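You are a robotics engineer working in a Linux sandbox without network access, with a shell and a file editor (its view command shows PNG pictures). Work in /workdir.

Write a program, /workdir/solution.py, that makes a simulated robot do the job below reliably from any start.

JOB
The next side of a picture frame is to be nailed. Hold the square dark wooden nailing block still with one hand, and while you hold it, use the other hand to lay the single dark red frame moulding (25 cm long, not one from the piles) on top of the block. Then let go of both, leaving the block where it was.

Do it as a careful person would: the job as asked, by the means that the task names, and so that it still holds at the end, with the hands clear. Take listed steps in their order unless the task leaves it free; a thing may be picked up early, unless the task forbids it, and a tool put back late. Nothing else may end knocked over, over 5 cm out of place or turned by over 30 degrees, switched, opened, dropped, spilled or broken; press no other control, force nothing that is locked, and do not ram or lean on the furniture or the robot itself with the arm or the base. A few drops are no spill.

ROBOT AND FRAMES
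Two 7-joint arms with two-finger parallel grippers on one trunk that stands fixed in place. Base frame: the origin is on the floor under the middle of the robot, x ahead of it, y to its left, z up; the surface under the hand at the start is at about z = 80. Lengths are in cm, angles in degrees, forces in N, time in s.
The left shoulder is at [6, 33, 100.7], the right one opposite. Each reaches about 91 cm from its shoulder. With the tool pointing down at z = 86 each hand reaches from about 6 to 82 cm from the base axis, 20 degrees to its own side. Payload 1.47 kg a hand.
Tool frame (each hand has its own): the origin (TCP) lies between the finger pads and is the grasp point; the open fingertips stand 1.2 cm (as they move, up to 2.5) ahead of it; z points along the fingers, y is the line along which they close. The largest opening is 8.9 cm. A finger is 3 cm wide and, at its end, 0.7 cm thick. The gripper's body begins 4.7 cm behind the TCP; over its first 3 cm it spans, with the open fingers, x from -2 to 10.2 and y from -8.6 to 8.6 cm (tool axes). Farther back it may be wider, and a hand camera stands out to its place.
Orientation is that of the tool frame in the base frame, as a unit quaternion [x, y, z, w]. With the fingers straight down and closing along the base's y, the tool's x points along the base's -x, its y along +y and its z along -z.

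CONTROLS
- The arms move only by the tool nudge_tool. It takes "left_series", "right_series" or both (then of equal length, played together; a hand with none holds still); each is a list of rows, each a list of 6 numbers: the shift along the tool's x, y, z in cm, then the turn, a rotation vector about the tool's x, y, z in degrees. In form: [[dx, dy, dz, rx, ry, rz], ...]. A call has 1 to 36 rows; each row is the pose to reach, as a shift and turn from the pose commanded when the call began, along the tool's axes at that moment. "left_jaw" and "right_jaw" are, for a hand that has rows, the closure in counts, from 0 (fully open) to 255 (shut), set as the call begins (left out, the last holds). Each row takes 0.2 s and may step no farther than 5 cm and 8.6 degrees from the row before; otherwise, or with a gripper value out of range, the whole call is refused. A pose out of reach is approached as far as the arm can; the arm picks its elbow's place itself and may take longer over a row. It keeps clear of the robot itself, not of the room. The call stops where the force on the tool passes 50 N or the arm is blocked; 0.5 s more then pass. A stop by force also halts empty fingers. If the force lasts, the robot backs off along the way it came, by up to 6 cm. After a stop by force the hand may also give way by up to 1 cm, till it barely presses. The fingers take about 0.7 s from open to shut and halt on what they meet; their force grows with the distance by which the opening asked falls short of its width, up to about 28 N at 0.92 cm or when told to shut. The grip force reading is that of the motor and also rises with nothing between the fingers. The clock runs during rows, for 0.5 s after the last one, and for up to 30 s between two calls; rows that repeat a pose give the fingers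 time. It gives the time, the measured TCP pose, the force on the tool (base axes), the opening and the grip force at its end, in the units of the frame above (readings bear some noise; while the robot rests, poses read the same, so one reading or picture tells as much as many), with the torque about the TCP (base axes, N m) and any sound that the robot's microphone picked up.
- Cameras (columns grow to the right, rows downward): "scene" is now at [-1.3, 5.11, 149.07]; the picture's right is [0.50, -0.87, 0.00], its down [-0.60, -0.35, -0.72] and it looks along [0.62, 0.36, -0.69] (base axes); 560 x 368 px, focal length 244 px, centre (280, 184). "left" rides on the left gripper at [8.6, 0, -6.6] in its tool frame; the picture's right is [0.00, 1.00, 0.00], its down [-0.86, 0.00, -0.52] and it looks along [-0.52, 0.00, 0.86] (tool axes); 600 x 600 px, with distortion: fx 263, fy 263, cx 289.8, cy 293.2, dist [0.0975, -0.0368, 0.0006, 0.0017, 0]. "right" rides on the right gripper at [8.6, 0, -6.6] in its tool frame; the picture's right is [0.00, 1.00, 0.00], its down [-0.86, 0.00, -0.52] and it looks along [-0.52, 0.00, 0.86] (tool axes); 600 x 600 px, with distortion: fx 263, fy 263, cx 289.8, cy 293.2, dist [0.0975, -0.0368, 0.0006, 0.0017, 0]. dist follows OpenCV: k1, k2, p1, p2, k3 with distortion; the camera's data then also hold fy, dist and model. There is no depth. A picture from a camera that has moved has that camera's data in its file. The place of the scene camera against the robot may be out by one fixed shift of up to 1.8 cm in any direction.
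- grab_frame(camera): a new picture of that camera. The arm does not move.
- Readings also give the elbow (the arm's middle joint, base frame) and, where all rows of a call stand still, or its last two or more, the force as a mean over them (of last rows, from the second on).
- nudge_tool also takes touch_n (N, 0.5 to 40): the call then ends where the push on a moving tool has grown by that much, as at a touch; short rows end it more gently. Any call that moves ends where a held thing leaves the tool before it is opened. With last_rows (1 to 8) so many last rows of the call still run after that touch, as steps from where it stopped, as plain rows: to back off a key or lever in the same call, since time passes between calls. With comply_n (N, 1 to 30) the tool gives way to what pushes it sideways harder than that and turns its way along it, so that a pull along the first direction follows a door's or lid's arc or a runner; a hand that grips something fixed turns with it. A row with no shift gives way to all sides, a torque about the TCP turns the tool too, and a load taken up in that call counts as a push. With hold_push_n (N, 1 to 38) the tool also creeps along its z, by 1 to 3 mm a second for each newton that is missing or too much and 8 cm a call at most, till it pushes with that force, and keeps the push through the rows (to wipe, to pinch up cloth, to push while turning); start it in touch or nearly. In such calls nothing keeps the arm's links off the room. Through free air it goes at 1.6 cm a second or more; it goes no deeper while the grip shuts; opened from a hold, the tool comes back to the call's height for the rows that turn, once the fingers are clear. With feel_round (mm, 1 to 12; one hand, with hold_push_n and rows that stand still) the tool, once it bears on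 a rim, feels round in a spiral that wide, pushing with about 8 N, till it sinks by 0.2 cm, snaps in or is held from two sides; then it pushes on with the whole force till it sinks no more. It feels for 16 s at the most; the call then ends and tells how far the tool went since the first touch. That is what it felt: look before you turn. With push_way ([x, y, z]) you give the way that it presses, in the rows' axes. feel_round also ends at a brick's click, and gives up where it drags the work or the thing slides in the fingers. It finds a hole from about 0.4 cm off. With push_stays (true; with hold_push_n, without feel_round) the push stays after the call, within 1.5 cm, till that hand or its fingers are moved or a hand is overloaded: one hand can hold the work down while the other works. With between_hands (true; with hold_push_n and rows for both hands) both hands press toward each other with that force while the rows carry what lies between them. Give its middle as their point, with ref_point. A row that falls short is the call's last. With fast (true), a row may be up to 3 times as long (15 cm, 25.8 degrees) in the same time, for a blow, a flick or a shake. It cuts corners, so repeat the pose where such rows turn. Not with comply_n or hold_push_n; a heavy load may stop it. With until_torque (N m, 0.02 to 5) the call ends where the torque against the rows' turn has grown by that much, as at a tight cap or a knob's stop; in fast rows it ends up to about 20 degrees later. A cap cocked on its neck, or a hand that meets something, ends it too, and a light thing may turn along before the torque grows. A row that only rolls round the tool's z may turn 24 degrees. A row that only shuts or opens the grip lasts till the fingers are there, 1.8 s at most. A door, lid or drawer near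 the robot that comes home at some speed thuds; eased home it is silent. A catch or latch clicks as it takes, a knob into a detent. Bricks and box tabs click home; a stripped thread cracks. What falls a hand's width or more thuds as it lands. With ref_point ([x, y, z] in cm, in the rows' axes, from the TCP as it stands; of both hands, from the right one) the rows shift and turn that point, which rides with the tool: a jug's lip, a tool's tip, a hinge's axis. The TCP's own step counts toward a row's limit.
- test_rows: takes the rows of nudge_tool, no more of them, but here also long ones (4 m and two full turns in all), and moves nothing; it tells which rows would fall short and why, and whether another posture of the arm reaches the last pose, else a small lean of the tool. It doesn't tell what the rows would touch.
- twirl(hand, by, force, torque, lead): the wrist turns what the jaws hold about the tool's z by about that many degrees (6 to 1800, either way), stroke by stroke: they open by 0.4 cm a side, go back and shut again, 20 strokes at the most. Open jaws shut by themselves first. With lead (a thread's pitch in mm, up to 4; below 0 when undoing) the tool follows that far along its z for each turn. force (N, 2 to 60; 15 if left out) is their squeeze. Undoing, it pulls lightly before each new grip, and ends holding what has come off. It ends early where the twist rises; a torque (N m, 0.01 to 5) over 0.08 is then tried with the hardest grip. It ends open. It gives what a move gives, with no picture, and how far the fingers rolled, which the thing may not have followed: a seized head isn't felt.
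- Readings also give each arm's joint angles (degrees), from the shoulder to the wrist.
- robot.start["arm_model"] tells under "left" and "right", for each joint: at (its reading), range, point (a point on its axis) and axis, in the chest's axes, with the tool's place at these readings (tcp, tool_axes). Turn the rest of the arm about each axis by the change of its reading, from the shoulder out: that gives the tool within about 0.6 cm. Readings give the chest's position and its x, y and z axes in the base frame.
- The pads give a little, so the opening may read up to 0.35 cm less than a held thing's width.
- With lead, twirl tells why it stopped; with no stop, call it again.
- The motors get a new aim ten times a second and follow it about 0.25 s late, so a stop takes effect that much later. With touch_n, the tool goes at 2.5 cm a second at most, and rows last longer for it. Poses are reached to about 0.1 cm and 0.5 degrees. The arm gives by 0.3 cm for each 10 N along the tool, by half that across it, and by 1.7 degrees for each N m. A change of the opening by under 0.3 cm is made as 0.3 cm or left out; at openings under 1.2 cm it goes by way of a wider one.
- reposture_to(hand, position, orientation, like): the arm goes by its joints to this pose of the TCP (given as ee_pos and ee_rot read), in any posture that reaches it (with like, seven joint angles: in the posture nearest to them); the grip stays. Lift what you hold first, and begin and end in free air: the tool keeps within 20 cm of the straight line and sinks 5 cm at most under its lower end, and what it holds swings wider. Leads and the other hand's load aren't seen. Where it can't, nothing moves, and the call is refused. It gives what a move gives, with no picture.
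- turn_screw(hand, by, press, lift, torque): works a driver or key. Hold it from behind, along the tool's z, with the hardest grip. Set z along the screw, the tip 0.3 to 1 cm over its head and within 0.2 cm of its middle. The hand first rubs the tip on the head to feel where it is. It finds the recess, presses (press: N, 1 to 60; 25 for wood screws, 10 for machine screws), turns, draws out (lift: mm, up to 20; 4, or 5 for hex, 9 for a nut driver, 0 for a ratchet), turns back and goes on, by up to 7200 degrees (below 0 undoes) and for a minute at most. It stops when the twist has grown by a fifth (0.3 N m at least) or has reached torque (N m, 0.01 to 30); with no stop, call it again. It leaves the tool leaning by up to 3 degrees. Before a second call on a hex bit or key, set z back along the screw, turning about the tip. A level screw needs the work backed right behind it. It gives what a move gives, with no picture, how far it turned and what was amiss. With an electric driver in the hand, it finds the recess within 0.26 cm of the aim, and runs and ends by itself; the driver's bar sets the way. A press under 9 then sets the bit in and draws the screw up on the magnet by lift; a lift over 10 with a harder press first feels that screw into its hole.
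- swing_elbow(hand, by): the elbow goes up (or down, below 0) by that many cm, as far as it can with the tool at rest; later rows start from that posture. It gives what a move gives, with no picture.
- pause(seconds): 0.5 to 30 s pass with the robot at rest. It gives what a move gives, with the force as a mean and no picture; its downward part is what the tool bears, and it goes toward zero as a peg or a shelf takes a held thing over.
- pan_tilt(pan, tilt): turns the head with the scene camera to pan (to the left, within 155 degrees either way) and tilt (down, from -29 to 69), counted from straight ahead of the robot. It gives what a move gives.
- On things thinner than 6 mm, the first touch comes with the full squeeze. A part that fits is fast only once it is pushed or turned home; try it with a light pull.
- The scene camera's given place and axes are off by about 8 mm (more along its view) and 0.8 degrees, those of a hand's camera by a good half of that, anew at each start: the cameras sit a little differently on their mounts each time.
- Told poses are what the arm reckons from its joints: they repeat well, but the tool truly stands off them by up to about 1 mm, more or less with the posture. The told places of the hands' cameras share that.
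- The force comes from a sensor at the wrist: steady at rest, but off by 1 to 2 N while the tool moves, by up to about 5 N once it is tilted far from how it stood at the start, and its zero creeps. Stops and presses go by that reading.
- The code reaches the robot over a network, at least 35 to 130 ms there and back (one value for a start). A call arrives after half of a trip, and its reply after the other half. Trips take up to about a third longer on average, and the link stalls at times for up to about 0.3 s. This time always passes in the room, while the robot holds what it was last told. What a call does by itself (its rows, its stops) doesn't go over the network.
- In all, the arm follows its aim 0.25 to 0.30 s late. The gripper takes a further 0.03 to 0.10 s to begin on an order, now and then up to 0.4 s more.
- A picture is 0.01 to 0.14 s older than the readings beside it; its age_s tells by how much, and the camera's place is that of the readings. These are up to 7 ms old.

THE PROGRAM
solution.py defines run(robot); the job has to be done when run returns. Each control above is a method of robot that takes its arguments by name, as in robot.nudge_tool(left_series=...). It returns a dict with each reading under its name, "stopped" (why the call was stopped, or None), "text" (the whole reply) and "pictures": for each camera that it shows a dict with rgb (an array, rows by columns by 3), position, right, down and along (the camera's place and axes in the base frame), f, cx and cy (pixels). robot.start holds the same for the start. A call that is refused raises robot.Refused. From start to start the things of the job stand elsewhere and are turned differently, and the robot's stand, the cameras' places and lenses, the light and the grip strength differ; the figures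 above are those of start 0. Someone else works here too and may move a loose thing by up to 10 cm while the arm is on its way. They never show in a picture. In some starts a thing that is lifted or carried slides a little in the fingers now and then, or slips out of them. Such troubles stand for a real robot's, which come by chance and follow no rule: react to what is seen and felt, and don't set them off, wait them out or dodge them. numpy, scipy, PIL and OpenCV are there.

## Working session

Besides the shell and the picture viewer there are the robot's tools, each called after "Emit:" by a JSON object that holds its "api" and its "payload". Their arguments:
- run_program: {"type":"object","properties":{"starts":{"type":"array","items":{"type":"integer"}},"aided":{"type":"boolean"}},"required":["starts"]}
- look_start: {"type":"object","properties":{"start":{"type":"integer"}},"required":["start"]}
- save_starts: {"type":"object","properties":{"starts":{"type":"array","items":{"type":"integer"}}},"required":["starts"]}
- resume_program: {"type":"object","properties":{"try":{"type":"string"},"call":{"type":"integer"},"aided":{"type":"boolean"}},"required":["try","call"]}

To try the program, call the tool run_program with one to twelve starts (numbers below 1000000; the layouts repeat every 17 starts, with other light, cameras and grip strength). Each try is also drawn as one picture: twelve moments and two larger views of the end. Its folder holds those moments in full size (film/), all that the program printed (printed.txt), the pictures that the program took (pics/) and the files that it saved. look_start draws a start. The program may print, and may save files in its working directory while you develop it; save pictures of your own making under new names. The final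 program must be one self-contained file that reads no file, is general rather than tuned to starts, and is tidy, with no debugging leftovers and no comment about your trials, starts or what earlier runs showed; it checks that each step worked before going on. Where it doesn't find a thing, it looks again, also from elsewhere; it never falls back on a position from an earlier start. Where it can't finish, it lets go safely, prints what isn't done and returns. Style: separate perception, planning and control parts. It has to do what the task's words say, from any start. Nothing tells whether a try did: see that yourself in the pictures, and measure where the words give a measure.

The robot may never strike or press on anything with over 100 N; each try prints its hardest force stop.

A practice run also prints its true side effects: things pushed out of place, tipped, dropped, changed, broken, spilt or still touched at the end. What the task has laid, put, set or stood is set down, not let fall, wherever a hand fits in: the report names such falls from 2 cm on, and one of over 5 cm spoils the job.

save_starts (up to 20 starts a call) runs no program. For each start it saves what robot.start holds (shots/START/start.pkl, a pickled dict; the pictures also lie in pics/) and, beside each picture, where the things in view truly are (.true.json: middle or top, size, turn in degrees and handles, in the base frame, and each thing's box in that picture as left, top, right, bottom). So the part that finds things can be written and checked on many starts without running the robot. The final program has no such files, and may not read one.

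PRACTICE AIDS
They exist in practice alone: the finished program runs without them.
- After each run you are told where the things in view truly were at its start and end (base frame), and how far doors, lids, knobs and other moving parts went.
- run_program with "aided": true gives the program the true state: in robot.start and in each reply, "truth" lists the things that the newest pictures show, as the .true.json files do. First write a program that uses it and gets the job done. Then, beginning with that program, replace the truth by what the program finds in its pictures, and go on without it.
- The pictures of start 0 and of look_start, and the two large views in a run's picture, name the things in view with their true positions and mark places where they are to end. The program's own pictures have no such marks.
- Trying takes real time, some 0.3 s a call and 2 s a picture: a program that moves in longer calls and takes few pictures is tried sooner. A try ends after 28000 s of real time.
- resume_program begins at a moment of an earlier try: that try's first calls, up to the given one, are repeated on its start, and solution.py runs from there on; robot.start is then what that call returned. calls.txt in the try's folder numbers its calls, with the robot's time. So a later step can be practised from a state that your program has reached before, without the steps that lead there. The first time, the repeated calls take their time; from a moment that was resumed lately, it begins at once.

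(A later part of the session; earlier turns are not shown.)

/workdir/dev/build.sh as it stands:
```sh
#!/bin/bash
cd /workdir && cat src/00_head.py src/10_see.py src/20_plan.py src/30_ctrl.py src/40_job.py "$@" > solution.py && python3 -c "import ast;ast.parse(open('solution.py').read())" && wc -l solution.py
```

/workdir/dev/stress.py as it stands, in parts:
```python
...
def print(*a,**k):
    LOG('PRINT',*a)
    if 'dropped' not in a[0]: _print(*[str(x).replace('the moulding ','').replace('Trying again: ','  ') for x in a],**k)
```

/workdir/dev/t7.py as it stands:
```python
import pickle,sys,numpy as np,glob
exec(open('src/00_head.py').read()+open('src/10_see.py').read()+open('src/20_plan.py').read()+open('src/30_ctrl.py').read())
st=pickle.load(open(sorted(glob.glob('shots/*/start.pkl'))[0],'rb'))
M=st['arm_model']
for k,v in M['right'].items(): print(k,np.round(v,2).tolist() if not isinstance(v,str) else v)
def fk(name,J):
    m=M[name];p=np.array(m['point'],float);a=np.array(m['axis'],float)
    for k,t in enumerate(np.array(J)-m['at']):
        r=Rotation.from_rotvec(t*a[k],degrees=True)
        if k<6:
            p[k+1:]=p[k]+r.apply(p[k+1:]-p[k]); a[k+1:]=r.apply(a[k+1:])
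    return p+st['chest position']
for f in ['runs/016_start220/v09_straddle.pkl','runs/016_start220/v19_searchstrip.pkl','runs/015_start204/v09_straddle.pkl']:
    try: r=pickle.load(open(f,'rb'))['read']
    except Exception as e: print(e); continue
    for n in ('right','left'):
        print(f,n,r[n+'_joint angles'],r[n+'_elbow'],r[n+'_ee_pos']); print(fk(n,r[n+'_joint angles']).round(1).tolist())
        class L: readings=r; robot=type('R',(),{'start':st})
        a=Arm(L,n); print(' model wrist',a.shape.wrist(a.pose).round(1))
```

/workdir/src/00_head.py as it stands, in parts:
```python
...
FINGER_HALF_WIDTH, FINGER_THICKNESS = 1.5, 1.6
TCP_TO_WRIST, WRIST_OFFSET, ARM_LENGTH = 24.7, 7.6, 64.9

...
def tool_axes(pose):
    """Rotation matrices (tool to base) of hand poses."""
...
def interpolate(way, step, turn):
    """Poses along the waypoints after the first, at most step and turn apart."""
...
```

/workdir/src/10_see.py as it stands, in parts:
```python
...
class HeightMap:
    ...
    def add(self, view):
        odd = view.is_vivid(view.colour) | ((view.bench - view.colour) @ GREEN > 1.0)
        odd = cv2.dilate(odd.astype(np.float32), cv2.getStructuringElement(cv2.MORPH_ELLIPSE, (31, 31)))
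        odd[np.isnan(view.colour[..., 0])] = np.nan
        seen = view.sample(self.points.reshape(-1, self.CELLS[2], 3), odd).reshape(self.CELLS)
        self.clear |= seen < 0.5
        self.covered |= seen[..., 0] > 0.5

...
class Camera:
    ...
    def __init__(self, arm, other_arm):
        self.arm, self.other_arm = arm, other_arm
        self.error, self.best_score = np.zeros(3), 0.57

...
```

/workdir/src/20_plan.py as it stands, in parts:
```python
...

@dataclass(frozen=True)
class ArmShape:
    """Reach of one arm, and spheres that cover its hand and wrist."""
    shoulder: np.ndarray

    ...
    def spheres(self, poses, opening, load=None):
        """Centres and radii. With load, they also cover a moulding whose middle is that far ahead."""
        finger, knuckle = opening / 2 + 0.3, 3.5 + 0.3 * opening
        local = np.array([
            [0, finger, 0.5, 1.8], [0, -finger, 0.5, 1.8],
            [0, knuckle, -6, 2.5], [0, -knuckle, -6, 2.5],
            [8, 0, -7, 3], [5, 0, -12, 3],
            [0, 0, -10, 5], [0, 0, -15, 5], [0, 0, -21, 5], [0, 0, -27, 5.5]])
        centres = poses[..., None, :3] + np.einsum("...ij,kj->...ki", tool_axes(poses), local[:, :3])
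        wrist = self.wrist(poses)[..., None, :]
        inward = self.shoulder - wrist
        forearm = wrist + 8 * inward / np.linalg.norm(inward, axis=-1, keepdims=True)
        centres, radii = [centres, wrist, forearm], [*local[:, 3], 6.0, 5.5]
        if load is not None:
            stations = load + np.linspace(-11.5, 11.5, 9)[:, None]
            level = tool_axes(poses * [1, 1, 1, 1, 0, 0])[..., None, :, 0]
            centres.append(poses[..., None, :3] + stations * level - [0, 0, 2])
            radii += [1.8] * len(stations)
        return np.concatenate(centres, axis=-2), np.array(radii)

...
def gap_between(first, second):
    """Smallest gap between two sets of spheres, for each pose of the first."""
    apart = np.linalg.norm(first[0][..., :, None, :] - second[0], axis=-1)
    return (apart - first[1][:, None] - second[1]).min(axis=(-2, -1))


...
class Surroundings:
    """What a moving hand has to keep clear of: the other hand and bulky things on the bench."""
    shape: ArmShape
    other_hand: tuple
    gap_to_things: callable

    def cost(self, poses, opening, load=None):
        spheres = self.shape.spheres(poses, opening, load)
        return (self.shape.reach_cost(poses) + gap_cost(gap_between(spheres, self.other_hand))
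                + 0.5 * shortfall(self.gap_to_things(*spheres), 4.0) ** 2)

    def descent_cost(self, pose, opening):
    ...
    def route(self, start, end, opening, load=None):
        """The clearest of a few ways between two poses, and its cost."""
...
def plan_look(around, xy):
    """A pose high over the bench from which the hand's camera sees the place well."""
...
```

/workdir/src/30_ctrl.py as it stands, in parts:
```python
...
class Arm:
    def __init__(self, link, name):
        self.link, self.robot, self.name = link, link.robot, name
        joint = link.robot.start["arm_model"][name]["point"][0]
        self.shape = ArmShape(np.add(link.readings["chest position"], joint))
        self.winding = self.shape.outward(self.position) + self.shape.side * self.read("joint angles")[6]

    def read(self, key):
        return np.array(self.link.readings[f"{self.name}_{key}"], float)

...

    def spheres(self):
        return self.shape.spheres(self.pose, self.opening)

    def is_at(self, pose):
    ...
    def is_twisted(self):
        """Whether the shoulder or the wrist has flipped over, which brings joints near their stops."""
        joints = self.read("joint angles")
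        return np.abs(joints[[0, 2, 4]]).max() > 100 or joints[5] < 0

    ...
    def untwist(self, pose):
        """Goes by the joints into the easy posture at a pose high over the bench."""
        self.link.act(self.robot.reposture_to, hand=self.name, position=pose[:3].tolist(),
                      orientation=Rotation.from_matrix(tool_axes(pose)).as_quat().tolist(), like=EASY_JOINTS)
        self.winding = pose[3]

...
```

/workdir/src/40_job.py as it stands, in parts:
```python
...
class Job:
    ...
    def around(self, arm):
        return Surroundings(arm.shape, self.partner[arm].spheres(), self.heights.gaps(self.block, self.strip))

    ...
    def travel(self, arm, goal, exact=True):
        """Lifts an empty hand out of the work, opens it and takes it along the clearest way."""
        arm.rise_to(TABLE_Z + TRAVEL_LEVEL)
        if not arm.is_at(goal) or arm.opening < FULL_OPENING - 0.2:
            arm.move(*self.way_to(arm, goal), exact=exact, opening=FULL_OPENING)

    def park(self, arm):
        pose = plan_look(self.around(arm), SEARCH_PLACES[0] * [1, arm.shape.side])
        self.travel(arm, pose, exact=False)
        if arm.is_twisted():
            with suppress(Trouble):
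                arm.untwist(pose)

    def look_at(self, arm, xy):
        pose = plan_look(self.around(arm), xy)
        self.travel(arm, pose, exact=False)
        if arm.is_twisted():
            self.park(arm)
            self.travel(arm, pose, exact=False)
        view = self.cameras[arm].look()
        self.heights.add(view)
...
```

```bash
cd /workdir && sed -i "s/^for k,v in M\['right'\].items().*/print([(k,v) for k,v in M['right'].items() if k not in ('at','range','point','axis')])/" dev/t7.py && python3 dev/t7.py
```

```text
[('slides', [False, False, False, False, False, False, False]), ('tcp', [44.78, -11.69, 3.97]), ('tool_axes', [[-1.0, 0.0009, -0.0001], [0.0009, 1.0, 0.0], [0.0001, 0.0, -1.0]])]
runs/016_start220/v09_straddle.pkl right [-18.9, 21.6, 64.3, 135.3, -116.1, 39.0, 124.8] [19.69, -32.69, 127.1] [47.16, 1.01, 85.71]
[[6.0, -33.0, 100.7], [6.0, -33.0, 100.7], [16.2, -36.5, 127.9], [19.7, -32.7, 127.1], [33.1, -9.1, 104.8], [33.1, -9.1, 104.8], [36.1, -1.9, 95.3]]
 model wrist [ 27.1 -10.1  97.7]
runs/016_start220/v09_straddle.pkl left [38.7, 25.7, -34.5, 121.7, 115.1, 8.8, -103.0] [20.79, 24.89, 125.21] [62.88, 34.03, 83.19]
[[6.0, 33.0, 100.7], [6.0, 33.0, 100.7], [15.9, 25.1, 127.1], [20.8, 24.9, 125.2], [48.0, 27.3, 103.1], [48.0, 27.3, 103.1], [53.3, 34.5, 94.6]]
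 model wrist [41.1 34.1 97.2]
runs/016_start220/v19_searchstrip.pkl right [-63.4, -48.2, 99.8, 143.2, -36.4, -23.5, 85.9] [0.61, -10.6, 119.49] [47.19, 0.96, 85.71]
[[6.0, -33.0, 100.7], [6.0, -33.0, 100.7], [-3.8, -13.5, 120.2], [0.6, -10.6, 119.6], [30.4, -11.3, 101.0], [30.4, -11.3, 101.0], [36.0, -2.0, 95.3]]
 model wrist [ 27.2 -10.3  97.6]
runs/016_start220/v19_searchstrip.pkl left [46.5, -0.1, 13.3, 104.5, -29.2, 62.7, 70.4] [8.61, 28.49, 130.0] [40.8, -9.0, 108.9]
[[6.0, 33.0, 100.7], [6.0, 33.0, 100.7], [6.0, 33.0, 130.0], [8.6, 28.5, 130.0], [26.3, -1.8, 129.0], [26.3, -1.8, 129.0], [33.3, -9.0, 121.9]]
 model wrist [ 24.2  -3.2 127.9]
[Errno 2] No such file or directory: 'runs/015_start204/v09_straddle.pkl'
```

```bash
cd /workdir && grep -rhoE "the arm was blocked[^;]*" runs --include=*.txt | sort | uniq -c; grep -rhoE "\(row [0-9]+: [^;]*" runs --include=log.txt | sed -E 's/row [0-9]+/row N/' | sort | uniq -c; grep -lE "CANNOT|TEXT|untwist" runs/01[56]*/log.txt; grep -hE "CANNOT|TEXT|untwist" runs/01[56]*/log.txt | cut -c1-250; cut -c1-260 runs/016_start214/log.txt | tail -22
```

```text
      3 the arm was blocked (arm near the other arm)
      6 (row N: joint 1 at its end (1 is at the shoulder)
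      2 (row N: the arm is stretched
      2 (row N: the arm would meet the other arm
runs/015_start205/log.txt
runs/015_start207/log.txt
runs/015_start208/log.txt
runs/015_start210/log.txt
runs/015_start211/log.txt
runs/015_start212/log.txt
runs/016_start214/log.txt
runs/016_start215/log.txt
runs/016_start217/log.txt
runs/016_start220/log.txt
  untwist (array([ -2., -33.,  11., 138.,   2.,  45.,   8.]), 68.5) 0.00s
  untwist (array([ -2., -33.,  11., 138.,   2.,  45.,   8.]), 67.3) 0.00s
  untwist (array([ -2., -33.,  11., 138.,   2.,  45.,   8.]), 74.1) 0.00s
  untwist (array([ -2., -33.,  12., 137.,   2.,  46.,   8.]), 84.7) 0.00s
  untwist (array([ -2., -33.,  12., 138.,   2.,  45.,   8.]), 85.3) 0.00s
  untwist (array([ -2., -33.,  11., 138.,   2.,  45.,   8.]), 95.5) 0.00s
  untwist (array([ -2., -33.,  11., 138.,   2.,  45.,   8.]), 77.1) 0.00s
  untwist (array([ -2., -33.,  12., 138.,   2.,  45.,   8.]), 88.8) 0.00s
  untwist (array([ -2., -33.,  11., 138.,   2.,  46.,   8.]), 73.3) 0.00s
  untwist (array([ -2., -33.,  11., 138.,   2.,  45.,   8.]), 69.7) 0.00s
   TEXT ['right hand out of reach, approached as far as the arm can: row 2 (row 2: the arm would meet the other arm; short by 1.1 cm and 1.0 degrees)']
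   TEXT ['right hand out of reach, approached as far as the arm can: row 1 (row 1: the arm would meet the other arm; short by 3.1 cm and 2.0 degrees)']
  untwist (array([ -7., -25.,  15., 132.,   4.,  43.,   6.]), 122.5) 0.00s
  find_strip (75.6, 28.0, 80.0) at -156 degrees s=0.89 slope=0 edge=False 0.24s
   send left 3 6.5 {} -> None [75.58, 28.36, 86.61, 23.71, 29.68, 0.2] w 6.47 F [0.9, -1.0, -1.1] [-3.4, -3.0, 12.3]
   send left 9 None {'touch_n': 4.0} -> None [75.55, 28.24, 83.22, 23.7, 29.79, 0.22] w 6.47 F [1.0, -0.7, -0.9] [-3.1, -2.8, 12.1]
PIC 12 straddle left t 52.5 [75.6, 28.2, 83.2, 23.7, 29.8, 0.2] J [-10, 41, 20, 92, -54, 32, 69]
  find_strip (75.5, 27.9, 80.0) at -156 degrees s=0.88 slope=0 edge=False 0.24s
   send left 4 0 {} -> None [75.58, 28.22, 83.14, 23.65, 30.19, 0.05] w 3.0 F [0.7, -1.0, -1.0] [-2.9, -2.8, 12.1]
   send left 4 2.5 {} -> None [75.58, 28.23, 83.15, 23.65, 30.19, 0.05] w 3.0 F [0.7, -0.8, -1.0] [-3.1, -2.8, 12.1]
  take ([75.6, 28.3, 83.2, 23.5, 30.0, 0.0], 6.5, 0, [[75.6, 28.3, 88.0, 23.5, 30.0, 0.0], [67.1, 6.5, 88.0, -38.0, 30.0, 0.0]], [67.1, 6.5, 86.2, -38.0, 30.0, 0.0]) 0.00s
   send left 9 None {'touch_n': 5.0} -> stopped in row 7 (left hand): the force on the tool changed by as much as was asked; the commanded pose now lies on the row's line, as far along as the tool got [67.03, 6.54, 86.21, -38.21, 30.18, -0.02] w 3.0 F [0.6, 0.
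   send left 4 5.0 {} -> None [67.03, 6.55, 86.24, -38.26, 29.91, 0.3] w 5.0 F [0.5, 0.0, -0.4] [-3.0, -2.8, 12.1]
  untwist (array([ -2., -33.,  11., 138.,   2.,  45.,   8.]), 77.1) 0.00s
PIC 13 searchstrip left t 79.8 [53.0, 6.7, 109.0, 0.1, 29.9, 0.0] J [-5, -9, 38, 115, -14, 48, 40]
  mounting_error (array([-0.64,  0.26,  0.9 ]), 0.73) 0.05s
  find_strip (65.2, 7.2, 83.0) at -38 degrees s=0.64 slope=0 edge=False 0.23s
  untwist (array([ -2., -33.,  12., 138.,   2.,  45.,   8.]), 88.8) 0.00s
PIC 14 finish left t 89.8 [53.6, 4.3, 109.0, 0.1, 29.9, 0.0] J [-5, -5, 40, 110, -18, 50, 45]
  mounting_error (array([-0.68,  0.22,  0.86]), 0.77) 0.05s
  find_block (67.5, 4.3, 80.0) at 102 degrees s=0.69 0.28s
PIC 15 searchstrip left t 91.4 [51.2, 7.2, 109.0, -0.4, 30.0, 0.0] J [-4, -14, 36, 118, -10, 47, 38]
  mounting_error (array([-0.68,  0.22,  0.9 ]), 0.78) 0.05s
  find_strip (64.9, 7.4, 83.0) at -38 degrees s=0.63 slope=0 edge=False 0.23s
PRINT Done: the moulding lies on the block at (64.9, 7.4, 83.0) at -38 degrees.
```

```bash
cd /workdir && python3 - <<'EOF'
import re
def sub(path, old, new):
    s=open(path).read(); assert s.count(old)==1,(path,old,s.count(old)); open(path,'w').write(s.replace(old,new))

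sub('src/20_plan.py','''@dataclass(frozen=True)
class ArmShape:
    """Reach of one arm, and spheres that cover its hand and wrist."""
''','''def hand_spheres(poses, opening):
    """Centres and radii of spheres that cover the fingers, the camera and the hand's body."""
    finger, knuckle = opening / 2 + 0.3, 3.5 + 0.3 * opening
    local = np.array([
        [0, finger, 0.5, 1.8], [0, -finger, 0.5, 1.8],
        [0, knuckle, -6, 2.5], [0, -knuckle, -6, 2.5],
        [8, 0, -7, 3], [5, 0, -12, 3],
        [0, 0, -10, 5], [0, 0, -15, 5], [0, 0, -21, 5], [0, 0, -27, 5.5]])
    return poses[..., None, :3] + np.einsum("...ij,kj->...ki", tool_axes(poses), local[:, :3]), local[:, 3]


@dataclass(frozen=True)
class ArmShape:
    """Reach of one arm, and the room that its hand and wrist are likely to take up."""
''')
sub('src/20_plan.py','''        finger, knuckle = opening / 2 + 0.3, 3.5 + 0.3 * opening
        local = np.array([
            [0, finger, 0.5, 1.8], [0, -finger, 0.5, 1.8],
            [0, knuckle, -6, 2.5], [0, -knuckle, -6, 2.5],
            [8, 0, -7, 3], [5, 0, -12, 3],
            [0, 0, -10, 5], [0, 0, -15, 5], [0, 0, -21, 5], [0, 0, -27, 5.5]])
        centres = poses[..., None, :3] + np.einsum("...ij,kj->...ki", tool_axes(poses), local[:, :3])
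        wrist = self.wrist(poses)[..., None, :]
''','''        centres, radii = hand_spheres(poses, opening)
        wrist = self.wrist(poses)[..., None, :]
''')
sub('src/20_plan.py','[*local[:, 3], 6.0, 5.5]','[*radii, FOREARM_RADIUS, FOREARM_RADIUS - 0.5]')
sub('src/20_plan.py','''the other hand and bulky things on the bench."""
    shape: ArmShape
    other_hand: tuple''','''the other arm and bulky things on the bench."""
    shape: ArmShape
    other_arm: tuple''')
sub('src/20_plan.py','self.other_hand','self.other_arm')
sub('src/00_head.py','TCP_TO_WRIST, WRIST_OFFSET, ARM_LENGTH = 24.7, 7.6, 64.9','TCP_TO_WRIST, WRIST_OFFSET, ARM_LENGTH, FOREARM_RADIUS = 24.7, 7.6, 64.9, 6.0')
sub('src/30_ctrl.py','''        joint = link.robot.start["arm_model"][name]["point"][0]
        self.shape = ArmShape(np.add(link.readings["chest position"], joint))
''','''        self.shape = ArmShape(self.joint_places()[0])
''')
sub('src/30_ctrl.py','''    def spheres(self):
        return self.shape.spheres(self.pose, self.opening)
''','''    def joint_places(self):
        """Where the joints are, from the shoulder to the wrist."""
        model = self.robot.start["arm_model"][self.name]
        points, axes = np.array(model["point"], float), np.array(model["axis"], float)
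        for k, angle in enumerate(self.read("joint angles") - model["at"]):
            turn = Rotation.from_rotvec(angle * axes[k], degrees=True)
            points[k:], axes[k:] = points[k] + turn.apply(points[k:] - points[k]), turn.apply(axes[k:])
        return points + self.link.readings["chest position"]

    def spheres(self):
        """Centres and radii of spheres that cover the hand and the forearm as they stand."""
        centres, radii = hand_spheres(self.pose, self.opening)
        forearm = np.linspace(*self.joint_places()[[3, 5]], 7)
        return np.vstack([centres, forearm]), np.append(radii, [FOREARM_RADIUS] * len(forearm))
''')
sub('src/40_job.py','''        self.travel(arm, pose, exact=False)
        if arm.is_twisted():
            with suppress(Trouble):
                arm.untwist(pose)

    def look_at(self, arm, xy):
        pose = plan_look(self.around(arm), xy)
        self.travel(arm, pose, exact=False)
        if arm.is_twisted():
            self.park(arm)
            self.travel(arm, pose, exact=False)
''','''        self.travel(arm, pose, exact=False)
        return pose

    def look_at(self, arm, xy):
        pose = plan_look(self.around(arm), xy)
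        self.travel(arm, pose, exact=False)
        if arm.is_twisted():
            parked = self.park(arm)
            with suppress(Trouble):
                arm.untwist(parked)
            self.travel(arm, pose, exact=False)
''')
sub('src/40_job.py','''    def park(self, arm):
''','''    def park(self, arm):
        """Takes a hand high up on its own side, and gives that pose."""
''')
EOF
cat > dev/t8.py <<'EOF'
import pickle,sys,numpy as np,glob
exec(''.join(open(f'src/{n}.py').read() for n in('00_head','10_see','20_plan','30_ctrl')))
st=pickle.load(open(sorted(glob.glob('shots/*/start.pkl'))[0],'rb'))
r=pickle.load(open('runs/016_start220/v09_straddle.pkl','rb'))['read']
class L: readings=r; robot=type('R',(),{'start':st})
R,Lf=Arm(L,'right'),Arm(L,'left')
print(R.shape.shoulder,Lf.shape.shoulder)
p=np.array([45.72,-13.8,109.01,-100.57,37.62,0.34])
print('gap at block: new',gap_between(Lf.shape.spheres(p,8.88),R.spheres()),'old',gap_between(Lf.shape.spheres(p,8.88),R.shape.spheres(R.pose,0)))
for name,sp in(('old',R.shape.spheres(R.pose,0)),('new',R.spheres())):
    ar=Surroundings(Lf.shape,sp,lambda c,r:np.full(c.shape[:-2],np.inf))
    look=plan_look(ar,np.array([54.9,-8.9]))
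    s=np.array([58,-6,91.1,-136.6,40,0])
    way,c=ar.route(s,look,8.88)
    ps=interpolate([s,*way],3,10)
    print(name,look,np.round(way).tolist(),round(c,2),gap_between(Lf.shape.spheres(ps,8.88),R.spheres()).round(1))
EOF
python3 dev/t8.py
```

```text
[  5.98 -33.03 100.7 ] [  5.98  32.97 100.7 ]
gap at block: new 1.9282750102799922 old 9.86827848011491
old [ 40.9  -8.9 109.    0.   30.    0. ] [[46.0, -14.0, 109.0, -137.0, 40.0, 0.0], [46.0, -14.0, 109.0, 0.0, 30.0, 0.0], [41.0, -9.0, 109.0, 0.0, 30.0, 0.0]] 6.19 [2.8 2.3 2.6 3.6 5.4 4.5 3.  2.2 1.9 1.7 1.8 2.  1.9 1.3 1.1 1.1 1.5 2.2
 2.7 2.5 2.4 2.5 1.4 0.6 0.2]
new [ 44.9  -3.9 109.    0.   30.    0. ] [[58.0, -6.0, 109.0, 0.0, 30.0, 0.0], [45.0, -4.0, 109.0, 0.0, 30.0, 0.0]] 6.3 [ 3.   2.1  1.8  2.1  3.   4.3  5.8  7.5  8.6  9.7 11.  11.2 11.1 11.3
 10.3  8.9  7.2  5.7  4.3]
```

```bash
cd /workdir && dev/build.sh dev/logwrap.py
```

```text
1323 solution.py
```

Emit:
{"api": "run_program", "payload": {"starts": [237,254,221,226,235,224]}}

```text
start 237: the program ran to its end; ended at 116 s after 70 calls; force stops 0; side effects: none; picture: runs/017_start237/film.png
truly, at the start (base frame, cm): nailing block middle [52.5, -8.3, 81.8], turned 73.0 degrees; twenty-five centimetre red frame moulding middle [62.9, 34.1, 80.9], turned 177.0 degrees; nailing block top [53.3, -8.6, 83.0], turned 72.0 degrees
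truly, at the end (base frame, cm): nailing block middle [52.5, -8.3, 81.8], turned 73.0 degrees; twenty-five centimetre red frame moulding middle [56.4, -9.0, 83.9], turned 45.0 degrees; nailing block top [53.3, -8.6, 83.0], turned 72.0 degrees
truly, parts that move: drill speed switch slides from 0 (shut) to 10 (open) mm: 0 at the start, 0 to 0 on the way, 0 at the end; drill clutch ring turns from 0 (shut) to 288 (open) degrees: -0 at the start, -0 to -0 on the way, -0 at the end; drill chuck turns from 0 (shut) to 360 (open) degrees: -0 at the start, -0 to -0 on the way, -0 at the end; drill trigger slides from 0 (shut) to 8 (open) mm: -0 at the start, -0 to -0 on the way, -0 at the end; red mini drawer slides from 0 (shut) to 88 (open) mm: 0 at the start, 0 to 0 on the way, 0 at the end; blue mini drawer slides from 0 (shut) to 88 (open) mm: -0 at the start, -0 to -0 on the way, -0 at the end; green mini drawer slides from 0 (shut) to 88 (open) mm: -0 at the start, -0 to -0 on the way, -0 at the end; pink mini drawer slides from 0 (shut) to 88 (open) mm: -0 at the start, -0 to -0 on the way, -0 at the end
The block is at (52.6, -8.1, 80.0) at -16 degrees, the moulding at (63.1, 33.9, 80.0) at -3 degrees.
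The right hand holds the block.
Trying again: the moulding slipped out of the fingers.
Trying again: the moulding slipped out of the fingers.
Done: the moulding lies on the block at (56.3, -9.5, 83.0) at -136 degrees.

start 254: the program ran to its end; ended at 115 s after 78 calls; force stops 0; side effects: none; picture: runs/017_start254/film.png
truly, at the start (base frame, cm): nailing block middle [52.5, -8.3, 81.8], turned 73.0 degrees; twenty-five centimetre red frame moulding middle [62.9, 34.1, 80.9], turned 177.0 degrees; nailing block top [53.3, -8.6, 83.0], turned 72.0 degrees
truly, at the end (base frame, cm): nailing block middle [52.5, -8.3, 81.8], turned 73.0 degrees; twenty-five centimetre red frame moulding middle [55.8, -9.0, 83.9], turned 94.0 degrees; nailing block top [53.3, -8.6, 83.0], turned 72.0 degrees
truly, parts that move: drill speed switch slides from 0 (shut) to 10 (open) mm: 0 at the start, 0 to 0 on the way, 0 at the end; drill clutch ring turns from 0 (shut) to 288 (open) degrees: -0 at the start, -0 to -0 on the way, -0 at the end; drill chuck turns from 0 (shut) to 360 (open) degrees: -0 at the start, -0 to -0 on the way, -0 at the end; drill trigger slides from 0 (shut) to 8 (open) mm: -0 at the start, -0 to -0 on the way, -0 at the end; red mini drawer slides from 0 (shut) to 88 (open) mm: 0 at the start, 0 to 0 on the way, 0 at the end; blue mini drawer slides from 0 (shut) to 88 (open) mm: -0 at the start, -0 to -0 on the way, -0 at the end; green mini drawer slides from 0 (shut) to 88 (open) mm: -0 at the start, -0 to -0 on the way, -0 at the end; pink mini drawer slides from 0 (shut) to 88 (open) mm: -0 at the start, -0 to -0 on the way, -0 at the end
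The block is at (52.2, -8.1, 80.0) at -16 degrees, the moulding at (62.7, 34.2, 80.0) at -2 degrees.
The right hand holds the block.
Trying again: the moulding slipped out of the fingers.
Trying again: the moulding slipped out of the fingers.
Done: the moulding lies on the block at (55.6, -8.7, 83.0) at -87 degrees.

start 221: the program ran to its end; ended at 77 s after 43 calls; force stops 0; side effects: none; picture: runs/017_start221/film.png
truly, at the start (base frame, cm): nailing block middle [55.5, 0.4, 81.8], turned 89.0 degrees; twenty-five centimetre red frame moulding middle [54.0, 37.9, 80.9], turned -87.0 degrees; nailing block top [56.3, 0.4, 83.0], turned 88.0 degrees; drill speed switch middle [42.3, -43.7, 82.6], slid to 0.0 (shut 0.0, open 1.0); red mini drawer middle [74.8, 60.6, 99.6], slid to 0.0 (shut 0.0, open 8.8); drill clutch ring middle [48.7, -46.8, 82.5], turned to -0.0 degrees (shut 0.0, open 288.0); blue mini drawer middle [74.8, 60.6, 93.8], slid to -0.0 (shut 0.0, open 8.8); drill chuck middle [52.0, -47.0, 82.4], turned to -0.0 degrees (shut 0.0, open 360.0)
truly, at the end (base frame, cm): nailing block middle [55.5, 0.4, 81.8], turned 89.0 degrees; twenty-five centimetre red frame moulding middle [57.6, 2.4, 83.9], turned -41.0 degrees; nailing block top [56.3, 0.4, 83.0], turned 88.0 degrees; drill speed switch middle [42.3, -43.7, 82.6], slid to 0.0 (shut 0.0, open 1.0); drill clutch ring middle [48.7, -46.8, 82.5], turned to -0.0 degrees (shut 0.0, open 288.0); drill chuck middle [52.0, -47.0, 82.4], turned to -0.0 degrees (shut 0.0, open 360.0); cordless drill middle [42.3, -51.0, 82.5], turned -3.0 degrees; drill trigger middle [44.8, -50.8, 82.5], slid to -0.0 (shut 0.0, open 0.8); charcoal picture frame middle [29.4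, -52.4, 82.7], turned -92.0 degrees; black spacer strip middle [59.9, -53.8, 80.3], turned -161.0 degrees; black spacer strip middle [58.1, -55.5, 80.3], turned -161.0 degrees; black picture frame middle [29.2, -52.2, 80.9], turned -90.0 degrees; black spacer strip middle [56.6, -57.1, 80.3], turned -161.0 degrees; front battery catch middle [44.2, -60.2, 82.5], turned to -0.0 degrees (shut 0.0, open 10.0); drill battery middle [41.4, -59.9, 82.5], turned -3.0 degrees; rear battery catch middle [38.5, -59.9, 82.6], turned to -0.0 degrees (shut 0.0, open 10.0)
truly, parts that move: drill speed switch slides from 0 (shut) to 10 (open) mm: 0 at the start, 0 to 0 on the way, 0 at the end; red mini drawer slides from 0 (shut) to 88 (open) mm: 0 at the start, 0 to 0 on the way, 0 at the end; drill clutch ring turns from 0 (shut) to 288 (open) degrees: -0 at the start, -0 to -0 on the way, -0 at the end; blue mini drawer slides from 0 (shut) to 88 (open) mm: -0 at the start, -0 to -0 on the way, -0 at the end; drill chuck turns from 0 (shut) to 360 (open) degrees: -0 at the start, -0 to -0 on the way, -0 at the end; drill trigger slides from 0 (shut) to 8 (open) mm: -0 at the start, -0 to -0 on the way, -0 at the end; front battery catch turns from 0 (shut) to 10 (open) degrees: -0 at the start, -0 to -0 on the way, -0 at the end; green mini drawer slides from 0 (shut) to 88 (open) mm: -0 at the start, -0 to -0 on the way, -0 at the end
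The block is at (55.3, 0.8, 80.0) at -2 degrees, the moulding at (54.1, 38.0, 80.0) at 93 degrees.
The right hand holds the block.
Done: the moulding lies on the block at (57.7, 2.3, 83.0) at 138 degrees.

start 226: the program ran to its end; ended at 67 s after 39 calls; force stops 0; side effects: none; picture: runs/017_start226/film.png
truly, at the start (base frame, cm): nailing block middle [57.8, -13.0, 81.8], turned -152.0 degrees; twenty-five centimetre red frame moulding middle [76.7, 17.6, 80.9], turned 171.0 degrees; nailing block top [57.4, -12.3, 83.0], turned -153.0 degrees; drill speed switch middle [42.3, -43.7, 82.6], slid to 0.0 (shut 0.0, open 1.0); drill clutch ring middle [48.7, -46.8, 82.5], turned to -0.0 degrees (shut 0.0, open 288.0); drill chuck middle [52.0, -47.0, 82.4], turned to -0.0 degrees (shut 0.0, open 360.0); cordless drill middle [42.3, -51.0, 82.5], turned -3.0 degrees; drill trigger middle [44.8, -50.8, 82.5], slid to -0.0 (shut 0.0, open 0.8); charcoal picture frame middle [29.4, -52.4, 82.7], turned -92.0 degrees; black picture frame middle [29.2, -52.2, 80.9], turned -90.0 degrees
truly, at the end (base frame, cm): nailing block middle [57.8, -13.0, 81.8], turned -152.0 degrees; twenty-five centimetre red frame moulding middle [57.2, -10.0, 83.9], turned 158.0 degrees; nailing block top [57.4, -12.3, 83.0], turned -153.0 degrees; drill speed switch middle [42.3, -43.7, 82.6], slid to 0.0 (shut 0.0, open 1.0); drill chuck middle [52.0, -47.0, 82.4], turned to -0.0 degrees (shut 0.0, open 360.0); drill clutch ring middle [48.7, -46.8, 82.5], turned to -0.0 degrees (shut 0.0, open 288.0); cordless drill middle [42.3, -51.0, 82.5], turned -3.0 degrees; drill trigger middle [44.8, -50.8, 82.5], slid to -0.0 (shut 0.0, open 0.8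); black spacer strip middle [59.9, -53.8, 80.3], turned -161.0 degrees; black spacer strip middle [58.1, -55.5, 80.3], turned -161.0 degrees; black spacer strip middle [56.6, -57.1, 80.3], turned -161.0 degrees; black spacer strip middle [56.1, -58.3, 80.3], turned -161.0 degrees; charcoal picture frame middle [29.4, -52.4, 82.7], turned -92.0 degrees; front battery catch middle [44.2, -60.2, 82.5], turned to -0.0 degrees (shut 0.0, open 10.0); drill battery middle [41.4, -59.9, 82.5], turned -3.0 degrees; black picture frame middle [29.2, -52.2, 80.9], turned -90.0 degrees
truly, parts that move: drill speed switch slides from 0 (shut) to 10 (open) mm: 0 at the start, 0 to 0 on the way, 0 at the end; drill clutch ring turns from 0 (shut) to 288 (open) degrees: -0 at the start, -0 to -0 on the way, -0 at the end; drill chuck turns from 0 (shut) to 360 (open) degrees: -0 at the start, -0 to -0 on the way, -0 at the end; drill trigger slides from 0 (shut) to 8 (open) mm: -0 at the start, -0 to -0 on the way, -0 at the end; red mini drawer slides from 0 (shut) to 88 (open) mm: 0 at the start, 0 to 0 on the way, 0 at the end; rear battery catch turns from 0 (shut) to 10 (open) degrees: -0 at the start, -0 to -0 on the way, -0 at the end; front battery catch turns from 0 (shut) to 10 (open) degrees: -0 at the start, -0 to -0 on the way, -0 at the end
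The block is at (57.1, -12.8, 80.0) at 118 degrees, the moulding at (77.4, 17.3, 80.0) at -9 degrees.
The right hand holds the block.
Done: the moulding lies on the block at (57.1, -9.9, 83.0) at -22 degrees.

start 235: the program ran to its end; ended at 87 s after 50 calls; force stops 0; side effects: none; picture: runs/017_start235/film.png
truly, at the start (base frame, cm): nailing block middle [57.2, 13.4, 81.8], turned -56.0 degrees; twenty-five centimetre red frame moulding middle [58.5, 41.7, 80.9], turned 142.0 degrees; nailing block top [56.5, 13.0, 83.0], turned -57.0 degrees; red mini drawer middle [74.8, 65.6, 99.6], slid to 0.0 (shut 0.0, open 8.8); blue mini drawer middle [74.8, 65.6, 93.8], slid to -0.0 (shut 0.0, open 8.8); mini drawer tower middle [74.8, 66.2, 91.9], turned -90.0 degrees; green mini drawer middle [74.8, 65.6, 88.0], slid to -0.0 (shut 0.0, open 8.8); pink mini drawer middle [74.8, 65.6, 82.2], slid to -0.0 (shut 0.0, open 8.8)
truly, at the end (base frame, cm): nailing block middle [57.2, 13.4, 81.8], turned -56.0 degrees; twenty-five centimetre red frame moulding middle [57.6, 13.5, 83.9], turned 155.0 degrees; nailing block top [56.5, 13.0, 83.0], turned -57.0 degrees; drill speed switch middle [42.3, -38.7, 82.6], slid to 0.0 (shut 0.0, open 1.0); drill chuck middle [52.0, -42.0, 82.4], turned to -0.0 degrees (shut 0.0, open 360.0); drill clutch ring middle [48.7, -41.8, 82.5], turned to -0.0 degrees (shut 0.0, open 288.0); cordless drill middle [42.3, -46.0, 82.5], turned -3.0 degrees; drill trigger middle [44.8, -45.8, 82.5], slid to -0.0 (shut 0.0, open 0.8); black spacer strip middle [59.9, -48.8, 80.3], turned -161.0 degrees; black spacer strip middle [58.1, -50.5, 80.3], turned -161.0 degrees; black spacer strip middle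 [56.6, -52.1, 80.3], turned -161.0 degrees; black spacer strip middle [56.1, -53.3, 80.3], turned -161.0 degrees; front battery catch middle [44.2, -55.2, 82.5], turned to -0.0 degrees (shut 0.0, open 10.0); drill battery middle [41.4, -54.9, 82.5], turned -3.0 degrees; charcoal picture frame middle [29.4, -47.4, 82.7], turned -92.0 degrees; black picture frame middle [29.2, -47.2, 80.9], turned -90.0 degrees
truly, parts that move: red mini drawer slides from 0 (shut) to 88 (open) mm: 0 at the start, 0 to 0 on the way, 0 at the end; blue mini drawer slides from 0 (shut) to 88 (open) mm: -0 at the start, -0 to -0 on the way, -0 at the end; green mini drawer slides from 0 (shut) to 88 (open) mm: -0 at the start, -0 to -0 on the way, -0 at the end; pink mini drawer slides from 0 (shut) to 88 (open) mm: -0 at the start, -0 to -0 on the way, -0 at the end; drill speed switch slides from 0 (shut) to 10 (open) mm: 0 at the start, 0 to 0 on the way, 0 at the end; drill clutch ring turns from 0 (shut) to 288 (open) degrees: -0 at the start, -0 to -0 on the way, -0 at the end; drill chuck turns from 0 (shut) to 360 (open) degrees: -0 at the start, -0 to -0 on the way, -0 at the end; drill trigger slides from 0 (shut) to 8 (open) mm: -0 at the start, -0 to -0 on the way, -0 at the end
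The block is at (56.5, 13.4, 80.0) at -146 degrees, the moulding at (58.2, 41.8, 80.0) at -38 degrees.
The right hand holds the block.
Trying again: the fingers met something on their way down.
Done: the moulding lies on the block at (57.1, 13.6, 83.0) at -26 degrees.

start 224: the program ran to its end; ended at 67 s after 39 calls; force stops 0; side effects: none; picture: runs/017_start224/film.png
truly, at the start (base frame, cm): nailing block middle [66.1, -1.6, 81.8], turned -29.0 degrees; twenty-five centimetre red frame moulding middle [63.7, 27.4, 80.9], turned 35.0 degrees; nailing block top [65.7, -2.3, 83.0], turned -30.0 degrees; drill speed switch middle [42.3, -48.7, 82.6], slid to 0.0 (shut 0.0, open 1.0); drill clutch ring middle [48.7, -51.8, 82.5], turned to -0.0 degrees (shut 0.0, open 288.0)
truly, at the end (base frame, cm): nailing block middle [66.1, -1.6, 81.8], turned -29.0 degrees; twenty-five centimetre red frame moulding middle [66.1, -0.9, 83.9], turned -68.0 degrees; nailing block top [65.7, -2.3, 83.0], turned -30.0 degrees; drill speed switch middle [42.3, -48.7, 82.6], slid to 0.0 (shut 0.0, open 1.0); drill clutch ring middle [48.7, -51.8, 82.5], turned to -0.0 degrees (shut 0.0, open 288.0); drill chuck middle [52.0, -52.0, 82.4], turned to -0.0 degrees (shut 0.0, open 360.0); cordless drill middle [42.3, -56.0, 82.5], turned -3.0 degrees; drill trigger middle [44.8, -55.8, 82.5], slid to -0.0 (shut 0.0, open 0.8); charcoal picture frame middle [29.4, -57.4, 82.7], turned -92.0 degrees
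truly, parts that move: drill speed switch slides from 0 (shut) to 10 (open) mm: 0 at the start, 0 to 0 on the way, 0 at the end; drill clutch ring turns from 0 (shut) to 288 (open) degrees: -0 at the start, -0 to -0 on the way, -0 at the end; drill chuck turns from 0 (shut) to 360 (open) degrees: -0 at the start, -0 to -0 on the way, -0 at the end; drill trigger slides from 0 (shut) to 8 (open) mm: -0 at the start, -0 to -0 on the way, -0 at the end; red mini drawer slides from 0 (shut) to 88 (open) mm: 0 at the start, 0 to 0 on the way, 0 at the end; blue mini drawer slides from 0 (shut) to 88 (open) mm: -0 at the start, -0 to -0 on the way, -0 at the end; green mini drawer slides from 0 (shut) to 88 (open) mm: -0 at the start, -0 to -0 on the way, -0 at the end; pink mini drawer slides from 0 (shut) to 88 (open) mm: -0 at the start, -0 to -0 on the way, -0 at the end
The block is at (65.8, -1.5, 80.0) at -118 degrees, the moulding at (63.6, 27.5, 80.0) at -145 degrees.
The right hand holds the block.
Done: the moulding lies on the block at (66.1, -1.0, 83.0) at 111 degrees.
```

```bash
cd /workdir && grep -E "CANNOT|TEXT|untwist|blocked" runs/017*/log.txt | cut -c1-330; echo; grep -E "^PIC|PRINT|choose_transfer|find_strip" runs/017_start254/log.txt | cut -c1-230 | tail -32
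```

```text
runs/017_start221/log.txt:  untwist (array([ -2., -33.,  11., 138.,   3.,  45.,   8.]), 68.0) 0.00s
runs/017_start235/log.txt:  untwist (array([ -2., -33.,  12., 138.,   2.,  45.,   9.]), 78.2) 0.00s
runs/017_start237/log.txt:   TEXT ['right hand out of reach, approached as far as the arm can: row 3 (row 3: the arm would meet the other arm; short by 1.4 cm and 2.0 degrees)']
runs/017_start237/log.txt:   TEXT ['right hand out of reach, approached as far as the arm can: row 1 (row 1: the arm would meet the other arm; short by 3.0 cm and 4.0 degrees)']
runs/017_start237/log.txt:   TEXT ['left hand out of reach, approached as far as the arm can: row 1 (row 1: the arm would meet the other arm; short by 3.3 cm and 0.0 degrees)']
runs/017_start237/log.txt:   TEXT ['left hand out of reach, approached as far as the arm can: row 1 (row 1: the arm would meet the other arm; short by 3.3 cm and 0.0 degrees)']
runs/017_start254/log.txt:   TEXT ['right hand out of reach, approached as far as the arm can: row 3 (row 3: the arm would meet the other arm; short by 3.3 cm and 2.0 degrees)']
runs/017_start254/log.txt:   TEXT ['right hand out of reach, approached as far as the arm can: row 1 (row 1: the arm would meet the other arm; short by 3.4 cm and 2.0 degrees)']
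runs/017_start254/log.txt:   TEXT ['left hand out of reach, approached as far as the arm can: row 1 (row 1: the arm would meet the other arm; short by 2.9 cm and 0.0 degrees)']
runs/017_start254/log.txt:   TEXT ['left hand out of reach, approached as far as the arm can: row 1 (row 1: the arm would meet the other arm; short by 3.0 cm and 0.0 degrees)']

  find_strip (63.2, 34.0, 80.0) at -2 degrees s=0.90 slope=0 edge=False 0.23s
PRINT Trying again: the moulding slipped out of the fingers.
PIC 10 searchstrip left t 49.7 [46.3, 21.1, 109.1, -0.1, 30.0, -0.0] J [-12, -37, 26, 137, 12, 48, 8]
  find_strip (61.2, 25.4, 80.0) at -30 degrees s=0.90 slope=0 edge=False 0.43s
  choose_transfer ([61.2, 25.4, 83.2, -29.5, 30.0, 0.0], 6.5, 0, [[61.2, 25.4, 88.0, -29.5, 30.0, 0.0], [54.4, -8.8, 88.0, -146.5, 30.0, 0.0]], [54.4, -8.8, 86.2, -146.5, 30.0, 0.0]) 0.25s
PIC 11 hover left t 53.3 [56.7, 27.8, 93.2, -29.5, 30.0, 0.0] J [1, -3, 3, 137, 34, 23, -54]
  find_strip (61.3, 25.3, 80.0) at -29 degrees s=0.93 slope=0 edge=False 0.46s
PIC 12 straddle left t 57.4 [61.3, 25.5, 83.2, -29.5, 30.0, 0.0] J [-1, 18, 11, 128, 50, 9, -68]
  find_strip (61.1, 25.4, 80.0) at -30 degrees s=0.89 slope=0 edge=False 0.46s
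PRINT Trying again: the moulding slipped out of the fingers.
PIC 13 searchstrip left t 75.1 [42.8, 2.8, 109.0, 0.2, 30.1, 0.3] J [-9, -28, 48, 124, 2, 51, 39]
  find_strip (60.3, 6.3, 82.0) at -84 degrees s=0.75 slope=9 edge=False 0.42s
  choose_transfer ([60.3, 6.3, 84.5, -84.5, 39.0, 0.0], 6.5, 0, [[60.3, 6.3, 88.0, -84.5, 30.0, 0.0], [59.2, -4.6, 88.0, -84.5, 30.0, 0.0], [59.2, -4.6, 88.0, -106.5, 30.0, 0.0], [55.9, -9.2, 88.0, -106.5, 30.0, 0.0]], [55.9, -9.2
PIC 14 hover left t 80.2 [59.8, 12.6, 94.4, -84.6, 39.0, -0.1] J [7, 16, 2, 108, 47, 55, -103]
  find_strip (61.9, 7.4, 81.8) at -84 degrees s=0.80 slope=8 edge=False 0.46s
  choose_transfer ([61.9, 7.4, 84.3, -84.0, 23.3, 0.0], 6.5, 0, [[61.9, 7.4, 87.9, -84.0, 15.0, 0.0], [60.4, -3.8, 87.9, -84.0, 15.0, 0.0], [60.4, -3.8, 87.9, -86.5, 15.0, 0.0], [55.9, -9.2, 87.9, -86.5, 15.0, 0.0]], [55.9, -9.2, 
PIC 15 hover left t 82.4 [61.4, 11.4, 94.3, -84.0, 23.2, 0.4] J [15, 20, -1, 99, 27, 56, -84]
  find_strip (62.5, 7.2, 81.8) at -83 degrees s=0.83 slope=8 edge=False 0.44s
  choose_transfer ([62.5, 7.2, 84.3, -83.0, 23.3, 0.0], 6.5, 0, [[62.5, 7.2, 87.9, -83.0, 15.0, 0.0], [60.9, -3.9, 87.9, -83.0, 15.0, 0.0], [60.9, -3.9, 87.9, -86.5, 15.0, 0.0], [55.9, -9.2, 87.9, -86.5, 15.0, 0.0]], [55.9, -9.2, 
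PIC 16 hover left t 84.1 [62.0, 11.1, 94.4, -83.1, 23.3, -0.2] J [15, 20, -1, 99, 27, 55, -83]
  find_strip (63.1, 7.6, 81.8) at -84 degrees s=0.83 slope=8 edge=False 0.44s
  choose_transfer ([63.1, 7.6, 84.3, -83.5, 23.1, 0.0], 6.5, 0, [[63.1, 7.6, 87.9, -83.5, 15.0, 0.0], [61.3, -3.6, 87.9, -83.5, 15.0, 0.0], [61.3, -3.6, 87.9, -86.5, 15.0, 0.0], [55.9, -9.2, 87.9, -86.5, 15.0, 0.0]], [55.9, -9.2, 
PIC 17 hover left t 85.7 [62.6, 11.4, 94.3, -83.0, 23.3, -0.1] J [15, 21, -1, 97, 27, 56, -83]
  find_strip (63.5, 7.5, 81.7) at -83 degrees s=0.87 slope=8 edge=False 0.42s
PIC 18 straddle left t 89.8 [63.0, 7.6, 84.3, -84.0, 23.3, 0.0] J [16, 32, 3, 99, 29, 44, -86]
  find_strip (64.2, 8.3, 81.7) at -82 degrees s=0.79 slope=8 edge=False 0.45s
PIC 19 searchstrip left t 107.9 [42.0, -9.1, 109.0, -0.3, 30.0, 0.1] J [71, 1, -13, 103, -28, 62, 69]
  find_strip (55.4, -8.9, 83.0) at -86 degrees s=0.74 slope=0 edge=False 0.41s
PIC 20 finish left t 113.6 [42.0, -9.0, 109.0, -0.4, 29.8, 0.0] J [71, 1, -13, 103, -28, 62, 68]
PIC 21 searchstrip left t 115.0 [45.4, -4.0, 108.9, -0.2, 29.9, 0.2] J [67, -4, -15, 109, -28, 58, 63]
  find_strip (55.6, -8.7, 83.0) at -87 degrees s=0.78 slope=0 edge=False 0.42s
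PRINT Done: the moulding lies on the block at (55.6, -8.7, 83.0) at -87 degrees.
```

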